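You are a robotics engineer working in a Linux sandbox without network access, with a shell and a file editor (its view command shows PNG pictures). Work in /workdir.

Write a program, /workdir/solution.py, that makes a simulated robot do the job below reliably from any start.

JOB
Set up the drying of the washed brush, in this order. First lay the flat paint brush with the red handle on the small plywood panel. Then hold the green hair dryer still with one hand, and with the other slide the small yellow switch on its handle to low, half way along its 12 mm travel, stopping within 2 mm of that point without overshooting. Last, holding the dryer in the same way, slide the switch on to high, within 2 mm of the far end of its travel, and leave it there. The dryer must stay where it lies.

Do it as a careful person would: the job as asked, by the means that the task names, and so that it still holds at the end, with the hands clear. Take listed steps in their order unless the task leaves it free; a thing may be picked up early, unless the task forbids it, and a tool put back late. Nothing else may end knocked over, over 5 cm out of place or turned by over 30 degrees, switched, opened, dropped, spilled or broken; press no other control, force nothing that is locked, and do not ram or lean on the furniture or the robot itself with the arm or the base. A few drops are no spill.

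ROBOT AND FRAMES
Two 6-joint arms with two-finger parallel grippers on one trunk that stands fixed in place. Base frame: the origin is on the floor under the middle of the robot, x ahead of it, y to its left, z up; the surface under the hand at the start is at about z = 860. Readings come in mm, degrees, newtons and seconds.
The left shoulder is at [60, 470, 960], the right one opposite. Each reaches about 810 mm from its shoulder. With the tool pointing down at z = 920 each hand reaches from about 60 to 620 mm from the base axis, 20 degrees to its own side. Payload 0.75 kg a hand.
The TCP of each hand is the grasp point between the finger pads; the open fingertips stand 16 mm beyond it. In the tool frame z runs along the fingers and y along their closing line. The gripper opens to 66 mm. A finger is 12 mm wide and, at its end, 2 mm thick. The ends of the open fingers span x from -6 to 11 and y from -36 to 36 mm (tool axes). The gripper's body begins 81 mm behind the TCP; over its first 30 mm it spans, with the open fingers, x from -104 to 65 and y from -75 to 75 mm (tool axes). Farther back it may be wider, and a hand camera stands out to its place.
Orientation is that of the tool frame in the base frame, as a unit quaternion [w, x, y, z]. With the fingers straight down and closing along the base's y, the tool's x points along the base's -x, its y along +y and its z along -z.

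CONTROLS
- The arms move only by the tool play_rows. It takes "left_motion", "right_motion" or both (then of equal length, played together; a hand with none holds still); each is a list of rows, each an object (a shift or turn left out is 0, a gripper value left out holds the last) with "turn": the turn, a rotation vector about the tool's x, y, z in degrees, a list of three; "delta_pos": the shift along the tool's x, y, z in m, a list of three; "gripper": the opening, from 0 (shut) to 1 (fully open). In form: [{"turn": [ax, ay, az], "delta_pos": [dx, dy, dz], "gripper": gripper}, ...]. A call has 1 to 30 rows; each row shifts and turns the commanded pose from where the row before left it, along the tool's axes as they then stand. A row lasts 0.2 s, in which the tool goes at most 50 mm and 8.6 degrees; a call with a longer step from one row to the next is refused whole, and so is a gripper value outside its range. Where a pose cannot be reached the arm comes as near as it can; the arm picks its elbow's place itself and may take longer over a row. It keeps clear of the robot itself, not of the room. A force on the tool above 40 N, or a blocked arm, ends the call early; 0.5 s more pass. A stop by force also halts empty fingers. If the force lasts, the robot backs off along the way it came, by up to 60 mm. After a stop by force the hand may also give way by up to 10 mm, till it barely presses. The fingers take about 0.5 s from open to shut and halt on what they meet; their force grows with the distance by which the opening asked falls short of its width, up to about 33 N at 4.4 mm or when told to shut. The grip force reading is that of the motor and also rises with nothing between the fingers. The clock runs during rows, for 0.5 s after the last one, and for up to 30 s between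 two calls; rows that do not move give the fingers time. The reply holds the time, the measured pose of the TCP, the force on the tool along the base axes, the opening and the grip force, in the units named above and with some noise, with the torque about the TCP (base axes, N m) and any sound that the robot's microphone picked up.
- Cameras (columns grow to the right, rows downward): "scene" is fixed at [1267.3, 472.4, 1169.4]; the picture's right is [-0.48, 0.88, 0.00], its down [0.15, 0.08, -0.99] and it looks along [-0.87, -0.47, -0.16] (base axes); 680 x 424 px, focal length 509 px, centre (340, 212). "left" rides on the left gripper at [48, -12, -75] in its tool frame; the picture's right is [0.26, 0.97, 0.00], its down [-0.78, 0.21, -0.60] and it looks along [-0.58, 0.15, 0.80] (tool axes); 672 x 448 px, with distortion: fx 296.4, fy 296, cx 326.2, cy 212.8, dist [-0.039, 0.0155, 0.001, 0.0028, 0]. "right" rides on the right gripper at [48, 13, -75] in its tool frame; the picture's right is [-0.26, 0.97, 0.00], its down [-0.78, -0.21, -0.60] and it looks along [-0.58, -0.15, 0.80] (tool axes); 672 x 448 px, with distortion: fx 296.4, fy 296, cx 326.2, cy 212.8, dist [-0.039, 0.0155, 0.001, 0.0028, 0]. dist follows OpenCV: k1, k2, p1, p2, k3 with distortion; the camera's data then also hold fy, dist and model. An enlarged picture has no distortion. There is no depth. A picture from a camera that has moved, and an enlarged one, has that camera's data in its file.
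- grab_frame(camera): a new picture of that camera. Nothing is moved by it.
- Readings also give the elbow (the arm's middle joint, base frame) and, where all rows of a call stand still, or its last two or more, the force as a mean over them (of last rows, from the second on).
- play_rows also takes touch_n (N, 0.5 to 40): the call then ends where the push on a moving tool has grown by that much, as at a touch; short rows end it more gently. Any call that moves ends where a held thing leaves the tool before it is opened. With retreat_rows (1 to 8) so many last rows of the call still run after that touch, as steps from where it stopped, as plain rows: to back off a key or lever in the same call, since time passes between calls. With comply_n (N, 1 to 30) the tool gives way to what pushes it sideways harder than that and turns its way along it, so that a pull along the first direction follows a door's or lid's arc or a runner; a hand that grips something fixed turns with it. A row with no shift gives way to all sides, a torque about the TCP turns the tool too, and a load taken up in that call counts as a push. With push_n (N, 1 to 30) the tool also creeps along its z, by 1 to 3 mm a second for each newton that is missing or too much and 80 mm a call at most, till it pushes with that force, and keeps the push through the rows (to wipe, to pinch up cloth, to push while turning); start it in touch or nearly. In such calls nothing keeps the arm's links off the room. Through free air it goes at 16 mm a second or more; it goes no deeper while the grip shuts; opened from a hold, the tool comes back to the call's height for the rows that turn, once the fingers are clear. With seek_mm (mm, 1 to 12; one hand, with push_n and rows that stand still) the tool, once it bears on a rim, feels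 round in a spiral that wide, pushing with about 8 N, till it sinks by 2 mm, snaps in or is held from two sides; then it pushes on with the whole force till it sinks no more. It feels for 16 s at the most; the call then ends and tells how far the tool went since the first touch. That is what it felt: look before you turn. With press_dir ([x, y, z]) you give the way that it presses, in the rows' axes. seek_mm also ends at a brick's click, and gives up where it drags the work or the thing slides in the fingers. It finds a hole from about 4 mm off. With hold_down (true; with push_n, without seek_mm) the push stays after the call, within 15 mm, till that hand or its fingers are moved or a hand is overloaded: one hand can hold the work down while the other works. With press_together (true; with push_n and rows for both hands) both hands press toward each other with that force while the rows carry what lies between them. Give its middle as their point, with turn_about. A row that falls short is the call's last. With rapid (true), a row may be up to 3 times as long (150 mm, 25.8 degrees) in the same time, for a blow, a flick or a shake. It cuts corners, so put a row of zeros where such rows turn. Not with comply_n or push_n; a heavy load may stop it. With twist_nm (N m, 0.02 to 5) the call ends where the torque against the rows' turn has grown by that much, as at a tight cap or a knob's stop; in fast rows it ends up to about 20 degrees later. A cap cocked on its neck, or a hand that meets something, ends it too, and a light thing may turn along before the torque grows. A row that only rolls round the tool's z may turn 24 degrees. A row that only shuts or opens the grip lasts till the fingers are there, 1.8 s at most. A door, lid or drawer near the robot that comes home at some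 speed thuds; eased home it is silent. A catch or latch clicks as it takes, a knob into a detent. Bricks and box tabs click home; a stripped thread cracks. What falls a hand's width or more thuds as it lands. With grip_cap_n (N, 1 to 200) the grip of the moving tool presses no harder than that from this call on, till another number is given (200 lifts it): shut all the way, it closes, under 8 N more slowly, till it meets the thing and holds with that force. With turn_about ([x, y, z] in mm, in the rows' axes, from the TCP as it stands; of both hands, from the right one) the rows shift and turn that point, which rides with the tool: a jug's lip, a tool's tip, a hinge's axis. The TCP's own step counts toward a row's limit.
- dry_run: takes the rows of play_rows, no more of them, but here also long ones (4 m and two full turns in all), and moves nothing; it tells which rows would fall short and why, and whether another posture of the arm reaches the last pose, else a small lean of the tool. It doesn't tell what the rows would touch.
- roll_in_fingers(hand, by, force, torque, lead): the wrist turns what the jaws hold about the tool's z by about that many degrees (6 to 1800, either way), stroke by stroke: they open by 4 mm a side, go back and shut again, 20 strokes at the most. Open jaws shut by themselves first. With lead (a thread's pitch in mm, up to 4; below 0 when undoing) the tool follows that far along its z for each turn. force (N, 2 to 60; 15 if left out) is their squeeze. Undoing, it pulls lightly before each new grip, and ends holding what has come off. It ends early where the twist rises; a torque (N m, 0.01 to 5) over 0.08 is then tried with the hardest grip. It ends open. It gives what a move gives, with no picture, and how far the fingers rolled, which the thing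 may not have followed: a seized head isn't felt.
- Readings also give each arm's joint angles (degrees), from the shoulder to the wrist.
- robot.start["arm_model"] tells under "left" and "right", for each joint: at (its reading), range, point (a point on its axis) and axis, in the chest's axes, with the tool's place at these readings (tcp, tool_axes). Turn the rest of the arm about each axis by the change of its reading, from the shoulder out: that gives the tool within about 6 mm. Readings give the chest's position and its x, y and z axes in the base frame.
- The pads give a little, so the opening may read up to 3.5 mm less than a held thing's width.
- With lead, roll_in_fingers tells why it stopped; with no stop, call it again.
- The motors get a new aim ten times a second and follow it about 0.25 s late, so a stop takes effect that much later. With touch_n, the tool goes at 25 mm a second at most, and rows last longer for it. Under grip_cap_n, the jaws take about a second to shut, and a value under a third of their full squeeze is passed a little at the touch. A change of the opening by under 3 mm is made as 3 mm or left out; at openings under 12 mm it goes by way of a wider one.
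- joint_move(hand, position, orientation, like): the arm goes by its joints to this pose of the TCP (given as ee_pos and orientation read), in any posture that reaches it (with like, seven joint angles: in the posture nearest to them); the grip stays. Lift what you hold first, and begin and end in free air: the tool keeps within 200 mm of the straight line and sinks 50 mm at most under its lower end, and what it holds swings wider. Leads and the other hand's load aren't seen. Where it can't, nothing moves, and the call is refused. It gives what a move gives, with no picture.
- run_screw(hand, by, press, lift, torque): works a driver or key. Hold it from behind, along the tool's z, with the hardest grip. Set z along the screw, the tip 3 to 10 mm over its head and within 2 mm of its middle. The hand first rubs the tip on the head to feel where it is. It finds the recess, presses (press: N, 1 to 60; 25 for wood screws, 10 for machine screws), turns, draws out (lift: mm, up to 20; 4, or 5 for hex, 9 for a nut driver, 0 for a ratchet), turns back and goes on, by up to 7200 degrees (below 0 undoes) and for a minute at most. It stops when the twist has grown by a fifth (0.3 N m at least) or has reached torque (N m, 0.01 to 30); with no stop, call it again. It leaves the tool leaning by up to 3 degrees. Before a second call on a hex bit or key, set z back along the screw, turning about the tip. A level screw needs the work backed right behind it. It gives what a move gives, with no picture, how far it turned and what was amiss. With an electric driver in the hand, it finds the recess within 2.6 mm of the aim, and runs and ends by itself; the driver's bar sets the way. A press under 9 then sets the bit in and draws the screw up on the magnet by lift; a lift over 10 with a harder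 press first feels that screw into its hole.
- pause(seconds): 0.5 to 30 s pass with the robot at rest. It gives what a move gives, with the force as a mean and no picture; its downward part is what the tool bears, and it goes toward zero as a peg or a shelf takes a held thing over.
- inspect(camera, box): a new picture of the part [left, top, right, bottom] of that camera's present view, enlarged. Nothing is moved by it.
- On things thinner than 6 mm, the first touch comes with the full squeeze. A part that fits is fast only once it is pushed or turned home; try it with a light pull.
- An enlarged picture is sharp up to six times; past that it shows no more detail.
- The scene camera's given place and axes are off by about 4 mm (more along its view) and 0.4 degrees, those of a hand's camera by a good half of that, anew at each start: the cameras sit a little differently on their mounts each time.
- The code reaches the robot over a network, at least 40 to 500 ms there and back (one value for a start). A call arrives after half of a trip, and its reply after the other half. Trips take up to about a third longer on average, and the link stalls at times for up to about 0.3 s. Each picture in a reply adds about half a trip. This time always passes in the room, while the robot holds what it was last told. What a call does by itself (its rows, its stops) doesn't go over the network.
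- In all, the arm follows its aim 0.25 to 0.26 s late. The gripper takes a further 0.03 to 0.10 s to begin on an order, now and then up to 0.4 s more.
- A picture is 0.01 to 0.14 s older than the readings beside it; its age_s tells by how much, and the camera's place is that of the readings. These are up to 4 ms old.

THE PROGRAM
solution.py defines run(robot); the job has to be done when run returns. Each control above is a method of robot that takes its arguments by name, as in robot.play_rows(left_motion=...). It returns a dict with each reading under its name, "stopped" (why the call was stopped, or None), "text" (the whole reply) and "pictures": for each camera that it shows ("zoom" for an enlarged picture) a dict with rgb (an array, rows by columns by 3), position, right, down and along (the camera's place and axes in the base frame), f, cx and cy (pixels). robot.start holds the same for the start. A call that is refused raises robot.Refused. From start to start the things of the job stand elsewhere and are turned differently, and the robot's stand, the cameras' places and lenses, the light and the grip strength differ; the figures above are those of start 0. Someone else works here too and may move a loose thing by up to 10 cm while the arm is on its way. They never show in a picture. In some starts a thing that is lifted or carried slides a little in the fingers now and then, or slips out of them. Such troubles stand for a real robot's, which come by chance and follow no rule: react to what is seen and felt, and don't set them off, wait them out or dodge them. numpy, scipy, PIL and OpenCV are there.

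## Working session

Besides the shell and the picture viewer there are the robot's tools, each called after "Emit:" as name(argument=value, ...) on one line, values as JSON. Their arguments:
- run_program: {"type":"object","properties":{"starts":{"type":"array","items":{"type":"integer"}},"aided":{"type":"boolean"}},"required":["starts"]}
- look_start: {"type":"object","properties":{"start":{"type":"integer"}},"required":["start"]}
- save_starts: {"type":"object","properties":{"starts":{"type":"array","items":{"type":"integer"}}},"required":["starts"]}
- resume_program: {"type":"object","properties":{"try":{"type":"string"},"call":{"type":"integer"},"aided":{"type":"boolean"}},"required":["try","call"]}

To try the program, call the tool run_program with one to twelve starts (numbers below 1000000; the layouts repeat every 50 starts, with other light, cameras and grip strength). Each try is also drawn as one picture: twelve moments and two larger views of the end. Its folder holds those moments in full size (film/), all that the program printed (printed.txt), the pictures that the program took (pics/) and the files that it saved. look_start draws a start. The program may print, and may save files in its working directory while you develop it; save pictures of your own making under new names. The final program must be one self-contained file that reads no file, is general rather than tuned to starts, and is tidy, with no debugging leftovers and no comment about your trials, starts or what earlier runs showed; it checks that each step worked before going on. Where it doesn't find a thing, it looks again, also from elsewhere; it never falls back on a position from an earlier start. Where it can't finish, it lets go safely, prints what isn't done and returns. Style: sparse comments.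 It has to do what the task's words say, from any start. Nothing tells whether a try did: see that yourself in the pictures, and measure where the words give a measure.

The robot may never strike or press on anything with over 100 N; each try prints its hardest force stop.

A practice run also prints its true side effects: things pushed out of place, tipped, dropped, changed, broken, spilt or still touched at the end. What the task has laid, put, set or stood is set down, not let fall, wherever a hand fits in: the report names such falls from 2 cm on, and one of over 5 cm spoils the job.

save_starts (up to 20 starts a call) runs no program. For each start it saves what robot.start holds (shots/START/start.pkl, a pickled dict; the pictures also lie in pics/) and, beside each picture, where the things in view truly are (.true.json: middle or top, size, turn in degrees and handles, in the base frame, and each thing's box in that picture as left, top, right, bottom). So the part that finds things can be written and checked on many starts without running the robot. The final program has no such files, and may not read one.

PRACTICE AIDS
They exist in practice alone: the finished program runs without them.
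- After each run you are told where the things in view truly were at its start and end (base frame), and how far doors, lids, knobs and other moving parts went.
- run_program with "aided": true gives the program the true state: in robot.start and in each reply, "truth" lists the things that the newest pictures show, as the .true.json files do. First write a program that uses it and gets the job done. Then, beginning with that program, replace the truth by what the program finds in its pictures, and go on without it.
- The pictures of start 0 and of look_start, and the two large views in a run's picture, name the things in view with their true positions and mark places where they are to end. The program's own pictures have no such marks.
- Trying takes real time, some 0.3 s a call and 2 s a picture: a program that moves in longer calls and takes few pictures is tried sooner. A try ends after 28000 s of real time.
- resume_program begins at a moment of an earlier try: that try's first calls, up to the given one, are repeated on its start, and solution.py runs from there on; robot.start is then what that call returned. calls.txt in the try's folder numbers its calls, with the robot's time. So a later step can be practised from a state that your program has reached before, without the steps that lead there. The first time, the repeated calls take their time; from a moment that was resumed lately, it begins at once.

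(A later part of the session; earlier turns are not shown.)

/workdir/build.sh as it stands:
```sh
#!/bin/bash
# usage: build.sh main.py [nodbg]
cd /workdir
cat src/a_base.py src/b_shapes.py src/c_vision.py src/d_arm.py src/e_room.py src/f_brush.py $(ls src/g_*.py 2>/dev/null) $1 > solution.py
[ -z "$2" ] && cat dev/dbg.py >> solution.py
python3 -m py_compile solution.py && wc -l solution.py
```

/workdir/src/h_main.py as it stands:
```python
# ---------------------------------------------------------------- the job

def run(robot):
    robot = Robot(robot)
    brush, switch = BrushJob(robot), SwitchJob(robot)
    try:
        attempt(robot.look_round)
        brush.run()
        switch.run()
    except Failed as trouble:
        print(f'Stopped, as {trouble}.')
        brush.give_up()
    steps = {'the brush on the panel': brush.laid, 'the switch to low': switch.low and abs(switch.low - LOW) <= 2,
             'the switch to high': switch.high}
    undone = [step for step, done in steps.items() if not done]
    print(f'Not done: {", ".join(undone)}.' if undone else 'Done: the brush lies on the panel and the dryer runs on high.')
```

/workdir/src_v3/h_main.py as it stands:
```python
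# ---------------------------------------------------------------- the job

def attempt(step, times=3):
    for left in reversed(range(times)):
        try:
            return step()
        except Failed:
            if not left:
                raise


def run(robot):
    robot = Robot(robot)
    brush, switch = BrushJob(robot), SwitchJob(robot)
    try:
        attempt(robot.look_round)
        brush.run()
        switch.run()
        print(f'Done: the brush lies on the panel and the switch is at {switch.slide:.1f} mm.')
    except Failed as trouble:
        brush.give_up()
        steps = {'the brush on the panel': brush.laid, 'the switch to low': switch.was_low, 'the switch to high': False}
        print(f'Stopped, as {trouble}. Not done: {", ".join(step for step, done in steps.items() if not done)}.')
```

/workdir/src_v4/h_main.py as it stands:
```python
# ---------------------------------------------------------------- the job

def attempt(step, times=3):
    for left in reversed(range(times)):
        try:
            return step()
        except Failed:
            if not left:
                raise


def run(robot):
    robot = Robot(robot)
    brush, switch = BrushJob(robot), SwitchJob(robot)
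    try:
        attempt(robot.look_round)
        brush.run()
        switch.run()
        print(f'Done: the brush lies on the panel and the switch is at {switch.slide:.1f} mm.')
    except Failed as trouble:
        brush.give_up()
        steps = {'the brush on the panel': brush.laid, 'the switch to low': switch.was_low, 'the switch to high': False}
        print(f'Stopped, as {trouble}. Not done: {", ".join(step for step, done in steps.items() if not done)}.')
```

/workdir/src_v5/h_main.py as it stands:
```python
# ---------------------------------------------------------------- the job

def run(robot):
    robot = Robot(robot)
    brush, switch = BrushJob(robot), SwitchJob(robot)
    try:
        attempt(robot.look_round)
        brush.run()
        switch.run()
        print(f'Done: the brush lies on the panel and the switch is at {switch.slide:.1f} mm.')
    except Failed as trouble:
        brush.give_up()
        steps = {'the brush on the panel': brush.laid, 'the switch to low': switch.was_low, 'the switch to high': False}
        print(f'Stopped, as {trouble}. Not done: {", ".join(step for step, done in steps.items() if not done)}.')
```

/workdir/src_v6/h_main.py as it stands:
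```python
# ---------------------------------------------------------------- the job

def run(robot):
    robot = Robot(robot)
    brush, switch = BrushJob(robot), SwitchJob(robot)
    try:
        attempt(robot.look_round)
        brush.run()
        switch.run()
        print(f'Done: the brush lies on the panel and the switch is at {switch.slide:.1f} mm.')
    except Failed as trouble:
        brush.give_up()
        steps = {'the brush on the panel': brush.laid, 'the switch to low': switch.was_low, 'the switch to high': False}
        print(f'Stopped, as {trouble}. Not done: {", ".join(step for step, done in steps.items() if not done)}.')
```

Emit:
run_program(starts=[28,78,178,125,129,21,73,77,70,108,110,112], aided=true)

```text
start 28: the program ran to its end; ended at 234 s after 150 calls; force stops 0; side effects: none; picture: runs/031_start28/film.png
truly, at the start (base frame, mm): paint brush middle [533.0, -438.0, 868.0], turned -58.0 degrees; plywood painting panel middle [429.0, 216.0, 869.0], turned 165.0 degrees; hair dryer middle [457.0, -67.0, 892.0], turned -134.0 degrees; hair dryer switch middle [416.0, -87.0, 911.0], slid to -0.0 (shut 0.0, open 12.0)
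truly, at the end (base frame, mm): paint brush middle [431.0, 275.0, 886.0], turned 166.0 degrees; plywood painting panel middle [434.0, 267.0, 869.0], turned 167.0 degrees; hair dryer middle [453.0, -67.0, 892.0], turned -130.0 degrees; hair dryer switch middle [423.0, -97.0, 913.0], slid to 12.0 (shut 0.0, open 12.0); hair dryer impeller middle [467.0, -152.0, 900.0], turned to 299388.7 degrees (shut 0.0, open 360.0)
truly, parts that move: hair dryer switch slides from 0 (shut) to 12 (open) mm: -0 at the start, -0 to 12 on the way, 12 at the end; hair dryer impeller turns from 0 (shut) to 360 (open) degrees: -0.7 at the start, -0.7 to 299389 on the way, 299389 at the end
right handle | left ferrule | laid c79 | hold left 54/57 | (4.6) | (6.1) | s=5.7/5.7 | c129 The switch rests at 5.7 mm. | s=12.1/12.0 | c141 The switch rests at 12.0 mm. | c150 Done: the brush lies on the panel and the dryer runs on high.

start 78: the program ran to its end; ended at 257 s after 160 calls; force stops 0; side effects: none; picture: runs/031_start78/film.png
truly, at the start (base frame, mm): paint brush middle [533.0, -438.0, 868.0], turned -58.0 degrees; plywood painting panel middle [429.0, 216.0, 869.0], turned 165.0 degrees; hair dryer middle [457.0, -67.0, 892.0], turned -134.0 degrees; hair dryer switch middle [416.0, -87.0, 911.0], slid to -0.0 (shut 0.0, open 12.0)
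truly, at the end (base frame, mm): paint brush middle [424.0, 221.0, 886.0], turned 166.0 degrees; plywood painting panel middle [429.0, 215.0, 869.0], turned 166.0 degrees; hair dryer middle [455.0, -68.0, 892.0], turned -131.0 degrees; hair dryer switch middle [424.0, -97.0, 912.0], slid to 12.0 (shut 0.0, open 12.0); hair dryer impeller middle [467.0, -153.0, 900.0], turned to 311556.7 degrees (shut 0.0, open 360.0)
truly, parts that move: hair dryer switch slides from 0 (shut) to 12 (open) mm: -0 at the start, -0 to 12 on the way, 12 at the end; hair dryer impeller turns from 0 (shut) to 360 (open) degrees: -0.7 at the start, -0.7 to 311557 on the way, 311557 at the end
right handle | left ferrule | laid c85 | hold left 54/57 | (4.8) | (6.3) | s=6.1/6.2 | c139 The switch rests at 6.1 mm. | s=11.9/12.0 | c151 The switch rests at 12.0 mm. | c160 Done: the brush lies on the panel and the dryer runs on high.

start 178: the program ran to its end; ended at 232 s after 142 calls; force stops 0; side effects: none; picture: runs/031_start178/film.png
truly, at the start (base frame, mm): paint brush middle [533.0, -438.0, 868.0], turned -58.0 degrees; plywood painting panel middle [429.0, 216.0, 869.0], turned 165.0 degrees; hair dryer middle [457.0, -67.0, 892.0], turned -134.0 degrees; hair dryer switch middle [416.0, -87.0, 911.0], slid to -0.0 (shut 0.0, open 12.0)
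truly, at the end (base frame, mm): paint brush middle [427.0, 224.0, 886.0], turned 167.0 degrees; plywood painting panel middle [429.0, 216.0, 869.0], turned 166.0 degrees; hair dryer middle [456.0, -68.0, 892.0], turned -133.0 degrees; hair dryer switch middle [424.0, -96.0, 913.0], slid to 12.0 (shut 0.0, open 12.0); hair dryer impeller middle [466.0, -154.0, 900.0], turned to 319836.7 degrees (shut 0.0, open 360.0)
truly, parts that move: hair dryer switch slides from 0 (shut) to 12 (open) mm: -0 at the start, -0 to 12 on the way, 12 at the end; spray nozzle slides from 0 (shut) to 3 (open) mm: -0 at the start, -0 to -0 on the way, -0 at the end; hair dryer impeller turns from 0 (shut) to 360 (open) degrees: -0.7 at the start, -0.7 to 319837 on the way, 319837 at the end
right handle | left ferrule | laid c80 | hold left 54/56 | (4.9) | (4.9) | s=4.9/4.9 | c121 The switch rests at 4.9 mm. | s=12.0/12.0 | c133 The switch rests at 12.0 mm. | c142 Done: the brush lies on the panel and the dryer runs on high.

start 125: the program ran to its end; ended at 300 s after 203 calls; force stops 0; side effects: none; picture: runs/031_start125/film.png
truly, at the start (base frame, mm): paint brush middle [554.0, -420.0, 868.0], turned 145.0 degrees; plywood painting panel middle [521.0, 125.0, 869.0], turned -83.0 degrees; hair dryer middle [532.0, -169.0, 891.0], turned 104.0 degrees; hair dryer switch middle [537.0, -125.0, 910.0], slid to -0.0 (shut 0.0, open 12.0)
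truly, at the end (base frame, mm): paint brush middle [518.0, 124.0, 886.0], turned -81.0 degrees; plywood painting panel middle [517.0, 125.0, 869.0], turned -82.0 degrees; hair dryer middle [528.0, -174.0, 891.0], turned 102.0 degrees; hair dryer switch middle [523.0, -132.0, 912.0], slid to 12.0 (shut 0.0, open 12.0)
truly, parts that move: hair dryer switch slides from 0 (shut) to 12 (open) mm: -0 at the start, -0 to 12 on the way, 12 at the end
right ferrule | c42    [stopped] 42 stopped in row 1 (right hand): the held thing left the tool; the commanded pose is now the | c42 Brush: the right arm was stopped: stopped in row 1 (right hand): the held thing left the tool; the commanded pose is now the measured one. | right ferrule | left handle | laid c113 | hold left 0/0 | (5.3) | s=5.4/5.5 | c180 The switch rests at 5.4 mm. | s=11.9/12.0 | c195 The switch rests at 12.0 mm. | c203 Done: the brush lies on the panel and the dryer runs on high.

start 129: the program ran to its end; ended at 213 s after 154 calls; force stops 0; side effects: none; picture: runs/031_start129/film.png
truly, at the start (base frame, mm): paint brush middle [432.0, -365.0, 868.0], turned -42.0 degrees; plywood painting panel middle [487.0, 232.0, 869.0], turned 100.0 degrees; hair dryer middle [455.0, -152.0, 891.0], turned 88.0 degrees; hair dryer impeller middle [391.0, -93.0, 900.0], turned to -1.6 degrees (shut 0.0, open 360.0)
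truly, at the end (base frame, mm): paint brush middle [492.0, 240.0, 886.0], turned -76.0 degrees; plywood painting panel middle [486.0, 231.0, 869.0], turned 100.0 degrees; hair dryer middle [454.0, -151.0, 891.0], turned 87.0 degrees; hair dryer switch middle [460.0, -110.0, 912.0], slid to 12.0 (shut 0.0, open 12.0); spray can cap middle [635.0, 550.0, 1034.0], turned -80.0 degrees; hair dryer impeller middle [391.0, -93.0, 900.0], turned to 302483.8 degrees (shut 0.0, open 360.0)
truly, parts that move: hair dryer impeller turns from 0 (shut) to 360 (open) degrees: -1.6 at the start, -1.6 to 302484 on the way, 302484 at the end; hair dryer switch slides from 0 (shut) to 12 (open) mm: -0 at the start, -0 to 12 on the way, 12 at the end
right ferrule | left handle | laid c82 | hold right 54/56 | (5.7) | s=5.4/5.1 | c127 The switch rests at 5.4 mm. | s=12.2/12.0 | c145 The switch rests at 12.0 mm. | c154 Done: the brush lies on the panel and the dryer runs on high.

start 21: the program ran to its end; ended at 254 s after 157 calls; force stops 0; side effects: none; picture: runs/031_start21/film.png
truly, at the start (base frame, mm): paint brush middle [453.0, -377.0, 868.0], turned 151.0 degrees; plywood painting panel middle [442.0, 181.0, 869.0], turned 160.0 degrees; hair dryer middle [370.0, -118.0, 891.0], turned 10.0 degrees; hair dryer switch middle [414.0, -126.0, 910.0], slid to -0.0 (shut 0.0, open 12.0); hair dryer impeller middle [415.0, -44.0, 900.0], turned to -0.6 degrees (shut 0.0, open 360.0)
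truly, at the end (base frame, mm): paint brush middle [440.0, 185.0, 886.0], turned 161.0 degrees; plywood painting panel middle [442.0, 183.0, 869.0], turned 160.0 degrees; hair dryer middle [371.0, -117.0, 891.0], turned 10.0 degrees; hair dryer switch middle [413.0, -114.0, 912.0], slid to 12.0 (shut 0.0, open 12.0)
truly, parts that move: hair dryer switch slides from 0 (shut) to 12 (open) mm: -0 at the start, -0 to 12 on the way, 12 at the end; hair dryer impeller turns from 0 (shut) to 360 (open) degrees: -0.6 at the start, -0.6 to 277861 on the way, 277861 at the end
right handle | left ferrule | laid c81 | hold left 54/57 | (4.6) | (6.1) | s=6.5/6.2 | c134 The switch rests at 6.5 mm. | s=12.2/12.0 | c148 The switch rests at 12.1 mm. | c157 Done: the brush lies on the panel and the dryer runs on high.

start 73: the program ran to its end; ended at 350 s after 273 calls; force stops 0; side effects: none; picture: runs/031_start73/film.png
truly, at the start (base frame, mm): paint brush middle [537.0, -322.0, 868.0], turned 18.0 degrees; plywood painting panel middle [448.0, 279.0, 869.0], turned -20.0 degrees; hair dryer middle [448.0, -60.0, 891.0], turned 114.0 degrees; hair dryer switch middle [445.0, -15.0, 910.0], slid to -0.0 (shut 0.0, open 12.0)
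truly, at the end (base frame, mm): paint brush middle [450.0, 283.0, 886.0], turned 139.0 degrees; plywood painting panel middle [447.0, 278.0, 869.0], turned -20.0 degrees; hair dryer middle [447.0, -60.0, 891.0], turned 113.0 degrees; hair dryer switch middle [433.0, -20.0, 912.0], slid to 12.0 (shut 0.0, open 12.0)
truly, parts that move: hair dryer switch slides from 0 (shut) to 12 (open) mm: -0 at the start, -0 to 12 on the way, 12 at the end; spray nozzle slides from 0 (shut) to 3 (open) mm: -0 at the start, -0 to -0 on the way, -0 at the end; hair dryer impeller turns from 0 (shut) to 360 (open) degrees: -1.6 at the start, -1.6 to -1.6 on the way, -1.6 at the end
right handle | left ferrule | laid c77 | hold right 54/56 | (1.1) | s=-0.1/0.0 | (3.6) | (2.8) | s=-0.0/0.0 | (3.8) | (6.1) | s=6.1/6.2 | c213 The switch rests at 6.1 mm. | s=6.4/6.4 | s=11.9/12.0 | c264 The switch rests at 12.0 mm. | c273 Done: the brush lies on the panel and the dryer runs on high.

start 77: the program ran to its end; ended at 286 s after 163 calls; force stops 0; side effects: none; picture: runs/031_start77/film.png
truly, at the start (base frame, mm): paint brush middle [494.0, -411.0, 868.0], turned 179.0 degrees; plywood painting panel middle [456.0, 300.0, 869.0], turned 0.0 degrees; hair dryer middle [394.0, -67.0, 888.0], turned -14.0 degrees; hair dryer switch middle [427.0, -91.0, 914.0], slid to -0.0 (shut 0.0, open 12.0); hair dryer impeller middle [462.0, -17.0, 906.0], turned to -1.4 degrees (shut 0.0, open 360.0)
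truly, at the end (base frame, mm): paint brush middle [452.0, 295.0, 886.0], turned 178.0 degrees; plywood painting panel middle [456.0, 301.0, 869.0], turned 0.0 degrees; hair dryer middle [396.0, -69.0, 888.0], turned -14.0 degrees; hair dryer switch middle [432.0, -82.0, 915.0], slid to 12.0 (shut 0.0, open 12.0)
truly, parts that move: hair dryer switch slides from 0 (shut) to 12 (open) mm: -0 at the start, -0 to 12 on the way, 12 at the end; hair dryer impeller turns from 0 (shut) to 360 (open) degrees: -1.4 at the start, -1.5 to 338844 on the way, 338844 at the end; spray nozzle slides from 0 (shut) to 3 (open) mm: -0 at the start, -0 to -0 on the way, -0 at the end
right handle | left ferrule | laid c79 | hold left 54/56 | (4.6) | (5.6) | s=5.7/5.6 | c136 The switch rests at 5.7 mm. | s=12.0/12.0 | c154 The switch rests at 12.0 mm. | c163 Done: the brush lies on the panel and the dryer runs on high.

start 70: the program ran to its end; ended at 279 s after 180 calls; force stops 0; side effects: none; picture: runs/031_start70/film.png
truly, at the start (base frame, mm): paint brush middle [526.0, -357.0, 868.0], turned 35.0 degrees; plywood painting panel middle [444.0, 305.0, 869.0], turned 45.0 degrees; hair dryer middle [508.0, -112.0, 891.0], turned 103.0 degrees; hair dryer switch middle [514.0, -68.0, 910.0], slid to -0.0 (shut 0.0, open 12.0)
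truly, at the end (base frame, mm): paint brush middle [443.0, 297.0, 886.0], turned -136.0 degrees; plywood painting panel middle [444.0, 305.0, 869.0], turned 45.0 degrees; hair dryer middle [507.0, -111.0, 891.0], turned 102.0 degrees; hair dryer switch middle [502.0, -69.0, 912.0], slid to 12.0 (shut 0.0, open 12.0)
truly, parts that move: hair dryer switch slides from 0 (shut) to 12 (open) mm: -0 at the start, -0 to 12 on the way, 12 at the end; hair dryer impeller turns from 0 (shut) to 360 (open) degrees: -1.3 at the start, -1.3 to -1.3 on the way, -1.3 at the end
right ferrule | c35    [stopped] 35 stopped in row 10 (right hand): the held thing left the tool; the commanded pose is now th | c35 Brush: the right arm was stopped: stopped in row 10 (right hand): the held thing left the tool; the commanded pose is now the measured one. | right handle | left ferrule | laid c105 | hold right 54/56 | (4.6) | (6.2) | s=6.2/6.2 | c156 The switch rests at 6.2 mm. | s=12.0/12.0 | c171 The switch rests at 12.0 mm. | c180 Done: the brush lies on the panel and the dryer runs on high.

start 108: the program ran to its end; ended at 215 s after 151 calls; force stops 0; side effects: none; picture: runs/031_start108/film.png
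truly, at the start (base frame, mm): paint brush middle [434.0, -343.0, 868.0], turned -157.0 degrees; plywood painting panel middle [463.0, 327.0, 869.0], turned 106.0 degrees; hair dryer middle [499.0, -23.0, 888.0], turned -22.0 degrees; hair dryer switch middle [529.0, -52.0, 914.0], slid to -0.0 (shut 0.0, open 12.0); hair dryer impeller middle [573.0, 18.0, 906.0], turned to -0.3 degrees (shut 0.0, open 360.0)
truly, at the end (base frame, mm): paint brush middle [466.0, 338.0, 886.0], turned 110.0 degrees; plywood painting panel middle [462.0, 326.0, 869.0], turned 106.0 degrees; hair dryer middle [498.0, -23.0, 888.0], turned -23.0 degrees; hair dryer switch middle [532.0, -41.0, 915.0], slid to 12.0 (shut 0.0, open 12.0)
truly, parts that move: hair dryer switch slides from 0 (shut) to 12 (open) mm: -0 at the start, -0 to 12 on the way, 12 at the end; hair dryer impeller turns from 0 (shut) to 360 (open) degrees: -0.3 at the start, -0.3 to 266125 on the way, 266125 at the end
right handle | left ferrule | laid c76 | hold left 54/55 | (5.8) | s=6.0/5.8 | c124 The switch rests at 6.0 mm. | s=12.0/12.0 | c142 The switch rests at 12.1 mm. | c151 Done: the brush lies on the panel and the dryer runs on high.

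start 110: the program ran to its end; ended at 305 s after 164 calls; force stops 0; side effects: none; picture: runs/031_start110/film.png
truly, at the start (base frame, mm): paint brush middle [451.0, -420.0, 868.0], turned 34.0 degrees; plywood painting panel middle [491.0, 277.0, 869.0], turned 103.0 degrees; hair dryer middle [560.0, -58.0, 891.0], turned -3.0 degrees; hair dryer switch middle [601.0, -75.0, 911.0], slid to -0.0 (shut 0.0, open 12.0); hair dryer impeller middle [619.0, 5.0, 900.0], turned to -1.4 degrees (shut 0.0, open 360.0)
truly, at the end (base frame, mm): paint brush middle [497.0, 275.0, 886.0], turned 115.0 degrees; plywood painting panel middle [491.0, 277.0, 869.0], turned 103.0 degrees; hair dryer middle [563.0, -61.0, 891.0], turned -2.0 degrees; hair dryer switch middle [605.0, -66.0, 912.0], slid to 12.0 (shut 0.0, open 12.0)
truly, parts that move: hair dryer switch slides from 0 (shut) to 12 (open) mm: -0 at the start, -0 to 12 on the way, 12 at the end; hair dryer impeller turns from 0 (shut) to 360 (open) degrees: -1.4 at the start, -1.5 to 370020 on the way, 370020 at the end
right handle | left ferrule | laid c81 | hold left 54/57 | (4.2) | (5.1) | s=5.4/5.1 | c137 The switch rests at 5.4 mm. | s=12.2/12.0 | c155 The switch rests at 12.0 mm. | c164 Done: the brush lies on the panel and the dryer runs on high.

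start 112: the program ran to its end; ended at 346 s after 250 calls; force stops 0; side effects: none; picture: runs/031_start112/film.png
truly, at the start (base frame, mm): paint brush middle [538.0, -350.0, 868.0], turned 24.0 degrees; plywood painting panel middle [404.0, 219.0, 869.0], turned -12.0 degrees; hair dryer middle [508.0, -135.0, 891.0], turned 170.0 degrees; hair dryer switch middle [470.0, -112.0, 910.0], slid to -0.0 (shut 0.0, open 12.0)
truly, at the end (base frame, mm): paint brush middle [412.0, 238.0, 886.0], turned -6.0 degrees; plywood painting panel middle [404.0, 220.0, 869.0], turned -12.0 degrees; hair dryer middle [507.0, -137.0, 891.0], turned 170.0 degrees; hair dryer switch middle [466.0, -126.0, 912.0], slid to 12.0 (shut 0.0, open 12.0)
truly, parts that move: hair dryer switch slides from 0 (shut) to 12 (open) mm: -0 at the start, -0 to 12 on the way, 12 at the end; hair dryer impeller turns from 0 (shut) to 360 (open) degrees: -1.8 at the start, -1.8 to -1.8 on the way, -1.8 at the end
right handle | left ferrule | laid c75 | hold right 54/55 | (2.5) | s=0.1/0.0 | (2.8) | s=0.1/0.0 | (2.0) | s=0.1/0.0 | (4.0) | (6.0) | s=6.3/6.2 | c223 The switch rests at 6.3 mm. | s=12.1/12.0 | c241 The switch rests at 12.1 mm. | c250 Done: the brush lies on the panel and the dryer runs on high.
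```

```bash
cd /workdir && rm -rf src_v7 && cp -r src src_v7 && ./build.sh src/h_main.py nodbg && cp solution.py dev/solution_032.py && md5sum solution.py
```

```text
1424 solution.py
625721ce185eb7b344d89fa450a27e67  solution.py
```

Emit:
run_program(starts=[30,31,32,33,34,35,36,37,38,39])

```text
start 30: the program ran to its end; ended at 580 s after 378 calls; force stops 0; side effects: canvas was pushed out of place; wood panel was pushed out of place; hair dryer was pushed out of place; dryer cord was pushed out of place; picture: runs/032_start30/film.png
truly, at the start (base frame, mm): paint brush middle [440.0, -395.0, 868.0], turned -113.0 degrees; plywood painting panel middle [458.0, 185.0, 869.0], turned 99.0 degrees; hair dryer middle [420.0, -136.0, 888.0], turned -27.0 degrees; hair dryer switch middle [447.0, -168.0, 914.0], slid to -0.0 (shut 0.0, open 12.0); hair dryer impeller middle [498.0, -103.0, 906.0], turned to -0.1 degrees (shut 0.0, open 360.0)
truly, at the end (base frame, mm): paint brush middle [478.0, 263.0, 886.0], turned 90.0 degrees; plywood painting panel middle [471.0, 257.0, 869.0], turned 90.0 degrees; hair dryer middle [597.0, 158.0, 915.0], turned -133.0 degrees; hair dryer switch middle [561.0, 132.0, 935.0], slid to 0.0 (shut 0.0, open 12.0)
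truly, parts that move: hair dryer switch slides from 0 (shut) to 12 (open) mm: -0 at the start, -0 to -0 on the way, 0 at the end; hair dryer impeller turns from 0 (shut) to 360 (open) degrees: -0.1 at the start, -9.2 to -0.1 on the way, -1.6 at the end; spray nozzle slides from 0 (shut) to 3 (open) mm: -0 at the start, -0 to -0 on the way, -0 at the end
Switch: the left hand does not get to its place.
Switch: the switch is not in sight.
Switch: the switch is not in sight.
Switch: the left hand does not get to its place.
Switch: the switch is not in sight.
Switch: the switch is not in sight.
Stopped, as the switch could not be set.
Not done: the switch to low, the switch to high.

start 31: the program ran to its end; ended at 226 s after 160 calls; force stops 0; side effects: none; picture: runs/032_start31/film.png
truly, at the start (base frame, mm): paint brush middle [474.0, -302.0, 868.0], turned -15.0 degrees; plywood painting panel middle [439.0, 121.0, 869.0], turned -97.0 degrees; hair dryer middle [429.0, -120.0, 891.0], turned -90.0 degrees; hair dryer switch middle [413.0, -162.0, 910.0], slid to -0.0 (shut 0.0, open 12.0)
truly, at the end (base frame, mm): paint brush middle [445.0, 116.0, 886.0], turned 85.0 degrees; plywood painting panel middle [439.0, 121.0, 869.0], turned -97.0 degrees; hair dryer middle [430.0, -121.0, 891.0], turned -91.0 degrees; hair dryer switch middle [426.0, -163.0, 912.0], slid to 12.0 (shut 0.0, open 12.0); hair dryer impeller middle [495.0, -178.0, 900.0], turned to 320771.7 degrees (shut 0.0, open 360.0)
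truly, parts that move: hair dryer switch slides from 0 (shut) to 12 (open) mm: -0 at the start, -0 to 12 on the way, 12 at the end; hair dryer impeller turns from 0 (shut) to 360 (open) degrees: -1.7 at the start, -1.7 to 320772 on the way, 320772 at the end
The switch rests at 5.5 mm.
The switch rests at 12.0 mm.
Done: the brush lies on the panel and the dryer runs on high.

start 32: the program ran to its end; ended at 287 s after 185 calls; force stops 0; side effects: dryer cord was pushed out of place; picture: runs/032_start32/film.png
truly, at the start (base frame, mm): paint brush middle [480.0, -203.0, 868.0], turned -25.0 degrees; plywood painting panel middle [517.0, 354.0, 869.0], turned 76.0 degrees; hair dryer middle [479.0, -20.0, 891.0], turned -90.0 degrees
truly, at the end (base frame, mm): paint brush middle [514.0, 348.0, 886.0], turned -102.0 degrees; plywood painting panel middle [521.0, 353.0, 869.0], turned 76.0 degrees; hair dryer middle [455.0, -39.0, 891.0], turned -94.0 degrees; hair dryer switch middle [449.0, -81.0, 912.0], slid to 12.0 (shut 0.0, open 12.0)
truly, parts that move: hair dryer switch slides from 0 (shut) to 12 (open) mm: -0 at the start, -0 to 12 on the way, 12 at the end
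The switch rests at 4.9 mm.
The switch rests at 11.8 mm.
Done: the brush lies on the panel and the dryer runs on high.

start 33: the program ran to its end; ended at 259 s after 189 calls; force stops 0; side effects: none; picture: runs/032_start33/film.png
truly, at the start (base frame, mm): paint brush middle [414.0, -395.0, 868.0], turned -144.0 degrees; plywood painting panel middle [468.0, 340.0, 869.0], turned 178.0 degrees; hair dryer middle [458.0, -108.0, 891.0], turned -114.0 degrees; hair dryer switch middle [427.0, -140.0, 910.0], slid to -0.0 (shut 0.0, open 12.0)
truly, at the end (base frame, mm): paint brush middle [471.0, 337.0, 886.0], turned 178.0 degrees; plywood painting panel middle [468.0, 340.0, 869.0], turned 178.0 degrees; hair dryer middle [452.0, -111.0, 891.0], turned -110.0 degrees; hair dryer switch middle [435.0, -150.0, 912.0], slid to 12.0 (shut 0.0, open 12.0); spray can cap middle [635.0, 500.0, 1034.0], turned -80.0 degrees; black spray can middle [635.0, 500.0, 943.0], turned -80.0 degrees
truly, parts that move: hair dryer switch slides from 0 (shut) to 12 (open) mm: -0 at the start, -0 to 12 on the way, 12 at the end; hair dryer impeller turns from 0 (shut) to 360 (open) degrees: -0.4 at the start, -0.4 to -0.4 on the way, -0.4 at the end
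Brush: the right arm was stopped: stopped in row 1 (right hand): the held thing left the tool; the commanded pose is now the measured one.
The switch rests at 5.0 mm.
The switch rests at 12.0 mm.
Done: the brush lies on the panel and the dryer runs on high.

start 34: the program ran to its end; ended at 247 s after 169 calls; force stops 0; side effects: none; picture: runs/032_start34/film.png
truly, at the start (base frame, mm): paint brush middle [411.0, -312.0, 868.0], turned -173.0 degrees; plywood painting panel middle [471.0, 211.0, 869.0], turned 80.0 degrees; hair dryer middle [379.0, -100.0, 888.0], turned -24.0 degrees; hair dryer switch middle [408.0, -130.0, 914.0], slid to -0.0 (shut 0.0, open 12.0); hair dryer impeller middle [455.0, -62.0, 906.0], turned to 0.3 degrees (shut 0.0, open 360.0)
truly, at the end (base frame, mm): paint brush middle [475.0, 215.0, 886.0], turned -97.0 degrees; plywood painting panel middle [465.0, 212.0, 869.0], turned 82.0 degrees; hair dryer middle [383.0, -101.0, 888.0], turned -22.0 degrees; hair dryer switch middle [417.0, -119.0, 915.0], slid to 12.0 (shut 0.0, open 12.0); spray can cap middle [635.0, 550.0, 1034.0], turned -80.0 degrees; black spray can middle [635.0, 550.0, 943.0], turned -80.0 degrees
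truly, parts that move: hair dryer switch slides from 0 (shut) to 12 (open) mm: -0 at the start, -0 to 12 on the way, 12 at the end; hair dryer impeller turns from 0 (shut) to 360 (open) degrees: 0.3 at the start, 0.2 to 265694 on the way, 265694 at the end; spray nozzle slides from 0 (shut) to 3 (open) mm: -0 at the start, -0 to -0 on the way, -0 at the end
The switch rests at 5.5 mm.
The switch rests at 11.9 mm.
Done: the brush lies on the panel and the dryer runs on high.

start 35: the program ran to its end; ended at 221 s after 146 calls; force stops 0; side effects: none; picture: runs/032_start35/film.png
truly, at the start (base frame, mm): paint brush middle [543.0, -328.0, 868.0], turned -33.0 degrees; plywood painting panel middle [478.0, 308.0, 869.0], turned -155.0 degrees; hair dryer middle [514.0, -71.0, 891.0], turned 155.0 degrees; hair dryer switch middle [483.0, -40.0, 910.0], slid to -0.0 (shut 0.0, open 12.0)
truly, at the end (base frame, mm): paint brush middle [477.0, 306.0, 886.0], turned -158.0 degrees; plywood painting panel middle [478.0, 309.0, 869.0], turned -155.0 degrees; hair dryer middle [513.0, -72.0, 891.0], turned 155.0 degrees; hair dryer switch middle [477.0, -51.0, 912.0], slid to 12.0 (shut 0.0, open 12.0)
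truly, parts that move: hair dryer switch slides from 0 (shut) to 12 (open) mm: -0 at the start, -0 to 12 on the way, 12 at the end
The switch rests at 6.6 mm.
The switch rests at 12.0 mm.
Done: the brush lies on the panel and the dryer runs on high.

start 36: the program ran to its end; ended at 269 s after 166 calls; force stops 0; side effects: none; picture: runs/032_start36/film.png
truly, at the start (base frame, mm): paint brush middle [459.0, -270.0, 868.0], turned -9.0 degrees; plywood painting panel middle [474.0, 315.0, 869.0], turned 13.0 degrees; hair dryer middle [562.0, 56.0, 891.0], turned -176.0 degrees; hair dryer switch middle [519.0, 68.0, 910.0], slid to -0.0 (shut 0.0, open 12.0); hair dryer impeller middle [511.0, -14.0, 900.0], turned to -0.3 degrees (shut 0.0, open 360.0)
truly, at the end (base frame, mm): paint brush middle [471.0, 310.0, 886.0], turned -168.0 degrees; plywood painting panel middle [474.0, 314.0, 869.0], turned 13.0 degrees; hair dryer middle [562.0, 55.0, 891.0], turned -176.0 degrees; hair dryer switch middle [520.0, 56.0, 912.0], slid to 12.0 (shut 0.0, open 12.0)
truly, parts that move: hair dryer switch slides from 0 (shut) to 12 (open) mm: -0 at the start, -0 to 12 on the way, 12 at the end; hair dryer impeller turns from 0 (shut) to 360 (open) degrees: -0.3 at the start, -0.3 to -0.3 on the way, -0.3 at the end
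The switch rests at 6.3 mm.
The switch rests at 12.1 mm.
Done: the brush lies on the panel and the dryer runs on high.

start 37: the program ran to its end; ended at 258 s after 159 calls; force stops 0; side effects: none; picture: runs/032_start37/film.png
truly, at the start (base frame, mm): paint brush middle [499.0, -262.0, 868.0], turned -145.0 degrees; plywood painting panel middle [392.0, 225.0, 869.0], turned 1.0 degrees; hair dryer middle [407.0, -67.0, 891.0], turned -92.0 degrees; hair dryer switch middle [390.0, -108.0, 910.0], slid to -0.0 (shut 0.0, open 12.0)
truly, at the end (base frame, mm): paint brush middle [391.0, 225.0, 886.0], turned -179.0 degrees; plywood painting panel middle [392.0, 228.0, 869.0], turned 1.0 degrees; hair dryer middle [411.0, -67.0, 891.0], turned -92.0 degrees; hair dryer switch middle [406.0, -108.0, 912.0], slid to 12.0 (shut 0.0, open 12.0); hair dryer impeller middle [475.0, -125.0, 900.0], turned to 354184.3 degrees (shut 0.0, open 360.0)
truly, parts that move: hair dryer switch slides from 0 (shut) to 12 (open) mm: -0 at the start, -0 to 12 on the way, 12 at the end; hair dryer impeller turns from 0 (shut) to 360 (open) degrees: -1.6 at the start, -1.6 to 354184 on the way, 354184 at the end
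The switch rests at 6.0 mm.
The switch rests at 12.0 mm.
Done: the brush lies on the panel and the dryer runs on high.

start 38: the program ran to its end; ended at 489 s after 282 calls; force stops 0; side effects: none; picture: runs/032_start38/film.png
truly, at the start (base frame, mm): paint brush middle [560.0, -386.0, 868.0], turned 136.0 degrees; plywood painting panel middle [472.0, 314.0, 869.0], turned 78.0 degrees; hair dryer middle [527.0, -103.0, 891.0], turned 46.0 degrees; hair dryer switch middle [567.0, -83.0, 911.0], slid to -0.0 (shut 0.0, open 12.0); hair dryer impeller middle [518.0, -17.0, 900.0], turned to -1.6 degrees (shut 0.0, open 360.0)
truly, at the end (base frame, mm): paint brush middle [467.0, 315.0, 886.0], turned 78.0 degrees; plywood painting panel middle [469.0, 315.0, 869.0], turned 77.0 degrees; hair dryer middle [526.0, -103.0, 891.0], turned 45.0 degrees; hair dryer switch middle [558.0, -76.0, 912.0], slid to 12.0 (shut 0.0, open 12.0); spray can cap middle [685.0, 500.0, 1034.0], turned -80.0 degrees; black spray can middle [685.0, 500.0, 943.0], turned -80.0 degrees
truly, parts that move: hair dryer switch slides from 0 (shut) to 12 (open) mm: -0 at the start, -0 to 12 on the way, 12 at the end; hair dryer impeller turns from 0 (shut) to 360 (open) degrees: -1.6 at the start, -1.6 to 543036 on the way, 543036 at the end
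Brush: the right arm was stopped: stopped in row 6 (right hand): the held thing left the tool; the commanded pose is now the measured one.
Brush: the right arm was stopped: stopped in row 5 (right hand): the held thing left the tool; the commanded pose is now the measured one.
Brush: the right arm was stopped: stopped in row 6 (right hand): the held thing left the tool; the commanded pose is now the measured one.
The switch rests at 5.0 mm.
The switch rests at 12.0 mm.
Done: the brush lies on the panel and the dryer runs on high.

start 39: the program ran to its end; ended at 231 s after 158 calls; force stops 0; side effects: none; picture: runs/032_start39/film.png
truly, at the start (base frame, mm): paint brush middle [429.0, -397.0, 868.0], turned 21.0 degrees; plywood painting panel middle [421.0, 219.0, 869.0], turned 117.0 degrees; hair dryer middle [375.0, -87.0, 888.0], turned -25.0 degrees; hair dryer switch middle [404.0, -118.0, 914.0], slid to -0.0 (shut 0.0, open 12.0); hair dryer impeller middle [452.0, -51.0, 906.0], turned to -1.4 degrees (shut 0.0, open 360.0)
truly, at the end (base frame, mm): paint brush middle [434.0, 220.0, 886.0], turned 117.0 degrees; plywood painting panel middle [422.0, 219.0, 869.0], turned 117.0 degrees; hair dryer middle [377.0, -86.0, 888.0], turned -24.0 degrees; hair dryer switch middle [410.0, -105.0, 915.0], slid to 12.0 (shut 0.0, open 12.0); black spray can middle [635.0, 500.0, 943.0], turned -80.0 degrees; webbing spray can middle [597.0, 672.0, 929.0], turned -53.0 degrees
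truly, parts that move: hair dryer switch slides from 0 (shut) to 12 (open) mm: -0 at the start, -0 to 12 on the way, 12 at the end; hair dryer impeller turns from 0 (shut) to 360 (open) degrees: -1.4 at the start, -1.4 to 278235 on the way, 278235 at the end
The switch rests at 4.9 mm.
The switch rests at 12.0 mm.
Done: the brush lies on the panel and the dryer runs on high.
```

```bash
cd /workdir; ls; ls runs | tail -30; wc -l src/*.py; cat runs/032_start30/printed.txt; cat runs/032_start30/calls.txt | head -150
```

```text
__pycache__
build.sh
dev
pics
runs
shots
solution.py
src
src_v1
src_v2
src_v3
src_v4
src_v5
src_v6
src_v7
start0
030_start255
030_start28
030_start70
030_start72
030_start73
030_start74
030_start77
030_start78
031_start108
031_start110
031_start112
031_start125
031_start129
031_start178
031_start21
031_start28
031_start70
031_start73
031_start77
031_start78
032_start30
032_start31
032_start32
032_start33
032_start34
032_start35
032_start36
032_start37
032_start38
032_start39
   91 src/a_base.py
   77 src/b_shapes.py
  293 src/c_vision.py
  234 src/d_arm.py
  185 src/e_room.py
  233 src/f_brush.py
  295 src/g_switch.py
   16 src/h_main.py
 1424 total
Switch: the left hand does not get to its place.
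Switch: the switch is not in sight.
Switch: the switch is not in sight.
Switch: the left hand does not get to its place.
Switch: the switch is not in sight.
Switch: the switch is not in sight.
Stopped, as the switch could not be set.
Not done: the switch to low, the switch to high.
1 0.3 s grab_frame
2 2.7 s play_rows
3 2.8 s grab_frame
4 4.6 s play_rows
5 4.7 s grab_frame
6 7.3 s play_rows
7 9.7 s play_rows
8 9.8 s grab_frame
9 14.6 s play_rows
10 14.8 s grab_frame
11 21.1 s play_rows
12 24.9 s play_rows
13 25.1 s grab_frame
14 25.6 s grab_frame
15 28.8 s play_rows
16 28.9 s grab_frame
17 35.8 s play_rows
18 35.9 s grab_frame
19 37.7 s play_rows
20 38.5 s play_rows
21 39.4 s play_rows
22 39.5 s grab_frame
23 41.4 s play_rows
24 42.2 s play_rows
25 43.0 s play_rows
26 43.8 s play_rows
27 44.6 s play_rows
28 45.5 s play_rows
29 46.3 s play_rows
30 47.1 s play_rows
31 47.9 s play_rows
32 48.7 s play_rows
33 49.7 s play_rows
34 50.6 s play_rows
35 51.4 s play_rows
36 53.0 s play_rows
37 54.7 s play_rows
38 61.7 s play_rows
39 62.7 s play_rows
40 66.2 s play_rows
41 66.3 s grab_frame
42 67.5 s play_rows
43 68.3 s play_rows
44 69.1 s play_rows
45 69.2 s grab_frame
46 71.0 s play_rows
47 72.0 s play_rows
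48 72.8 s play_rows
49 72.9 s grab_frame
50 74.2 s play_rows
51 75.0 s play_rows
52 76.6 s play_rows
53 78.7 s play_rows
54 79.7 s play_rows
55 81.3 s play_rows
56 86.5 s play_rows
57 88.6 s play_rows
58 88.7 s grab_frame
59 91.0 s play_rows
60 91.0 s grab_frame
61 92.3 s play_rows
62 93.1 s play_rows
63 93.9 s play_rows
64 94.7 s play_rows
65 95.5 s play_rows
66 96.3 s play_rows
67 97.2 s play_rows
68 98.0 s play_rows
69 98.8 s play_rows
70 99.6 s play_rows
71 100.4 s play_rows
72 101.2 s play_rows
73 102.1 s play_rows
74 102.9 s play_rows
75 103.7 s play_rows
76 105.3 s play_rows
77 106.3 s play_rows
78 107.9 s play_rows
79 111.3 s play_rows
80 114.4 s play_rows
81 114.5 s grab_frame
82 115.2 s grab_frame
83 118.8 s play_rows
84 123.4 s play_rows
85 123.5 s grab_frame
86 126.5 s play_rows
87 126.6 s grab_frame
88 132.6 s play_rows
89 136.4 s play_rows
90 136.5 s grab_frame
91 142.2 s play_rows
92 147.3 s play_rows
93 147.4 s grab_frame
94 149.2 s play_rows
95 150.0 s play_rows
96 150.1 s grab_frame
97 152.3 s play_rows
98 153.1 s play_rows
99 154.0 s play_rows
100 154.8 s play_rows
101 155.7 s play_rows
102 156.6 s play_rows
103 157.4 s play_rows
104 158.2 s play_rows
105 159.0 s play_rows
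106 159.9 s play_rows
107 160.7 s play_rows
108 161.5 s play_rows
109 162.3 s play_rows
110 163.2 s play_rows
111 164.0 s play_rows
112 164.8 s play_rows
113 165.6 s play_rows
114 166.4 s play_rows
115 167.2 s play_rows
116 168.1 s play_rows
117 168.9 s play_rows
118 170.5 s play_rows
119 177.2 s play_rows
120 179.2 s play_rows
121 179.3 s grab_frame
122 179.8 s inspect
123 181.6 s play_rows
124 182.4 s play_rows
125 183.2 s play_rows
126 184.3 s play_rows
127 188.6 s play_rows
128 190.2 s play_rows
129 192.0 s play_rows
130 193.4 s play_rows
131 198.9 s play_rows
132 201.5 s play_rows
133 201.6 s grab_frame
134 203.6 s play_rows
135 209.3 s play_rows
136 209.4 s grab_frame
137 215.5 s play_rows
138 219.3 s play_rows
139 219.4 s grab_frame
140 223.8 s play_rows
141 228.9 s play_rows
142 229.0 s grab_frame
143 230.8 s play_rows
144 231.7 s play_rows
145 232.6 s play_rows
146 232.7 s grab_frame
147 234.8 s play_rows
148 235.6 s play_rows
149 236.4 s play_rows
150 237.2 s play_rows
```

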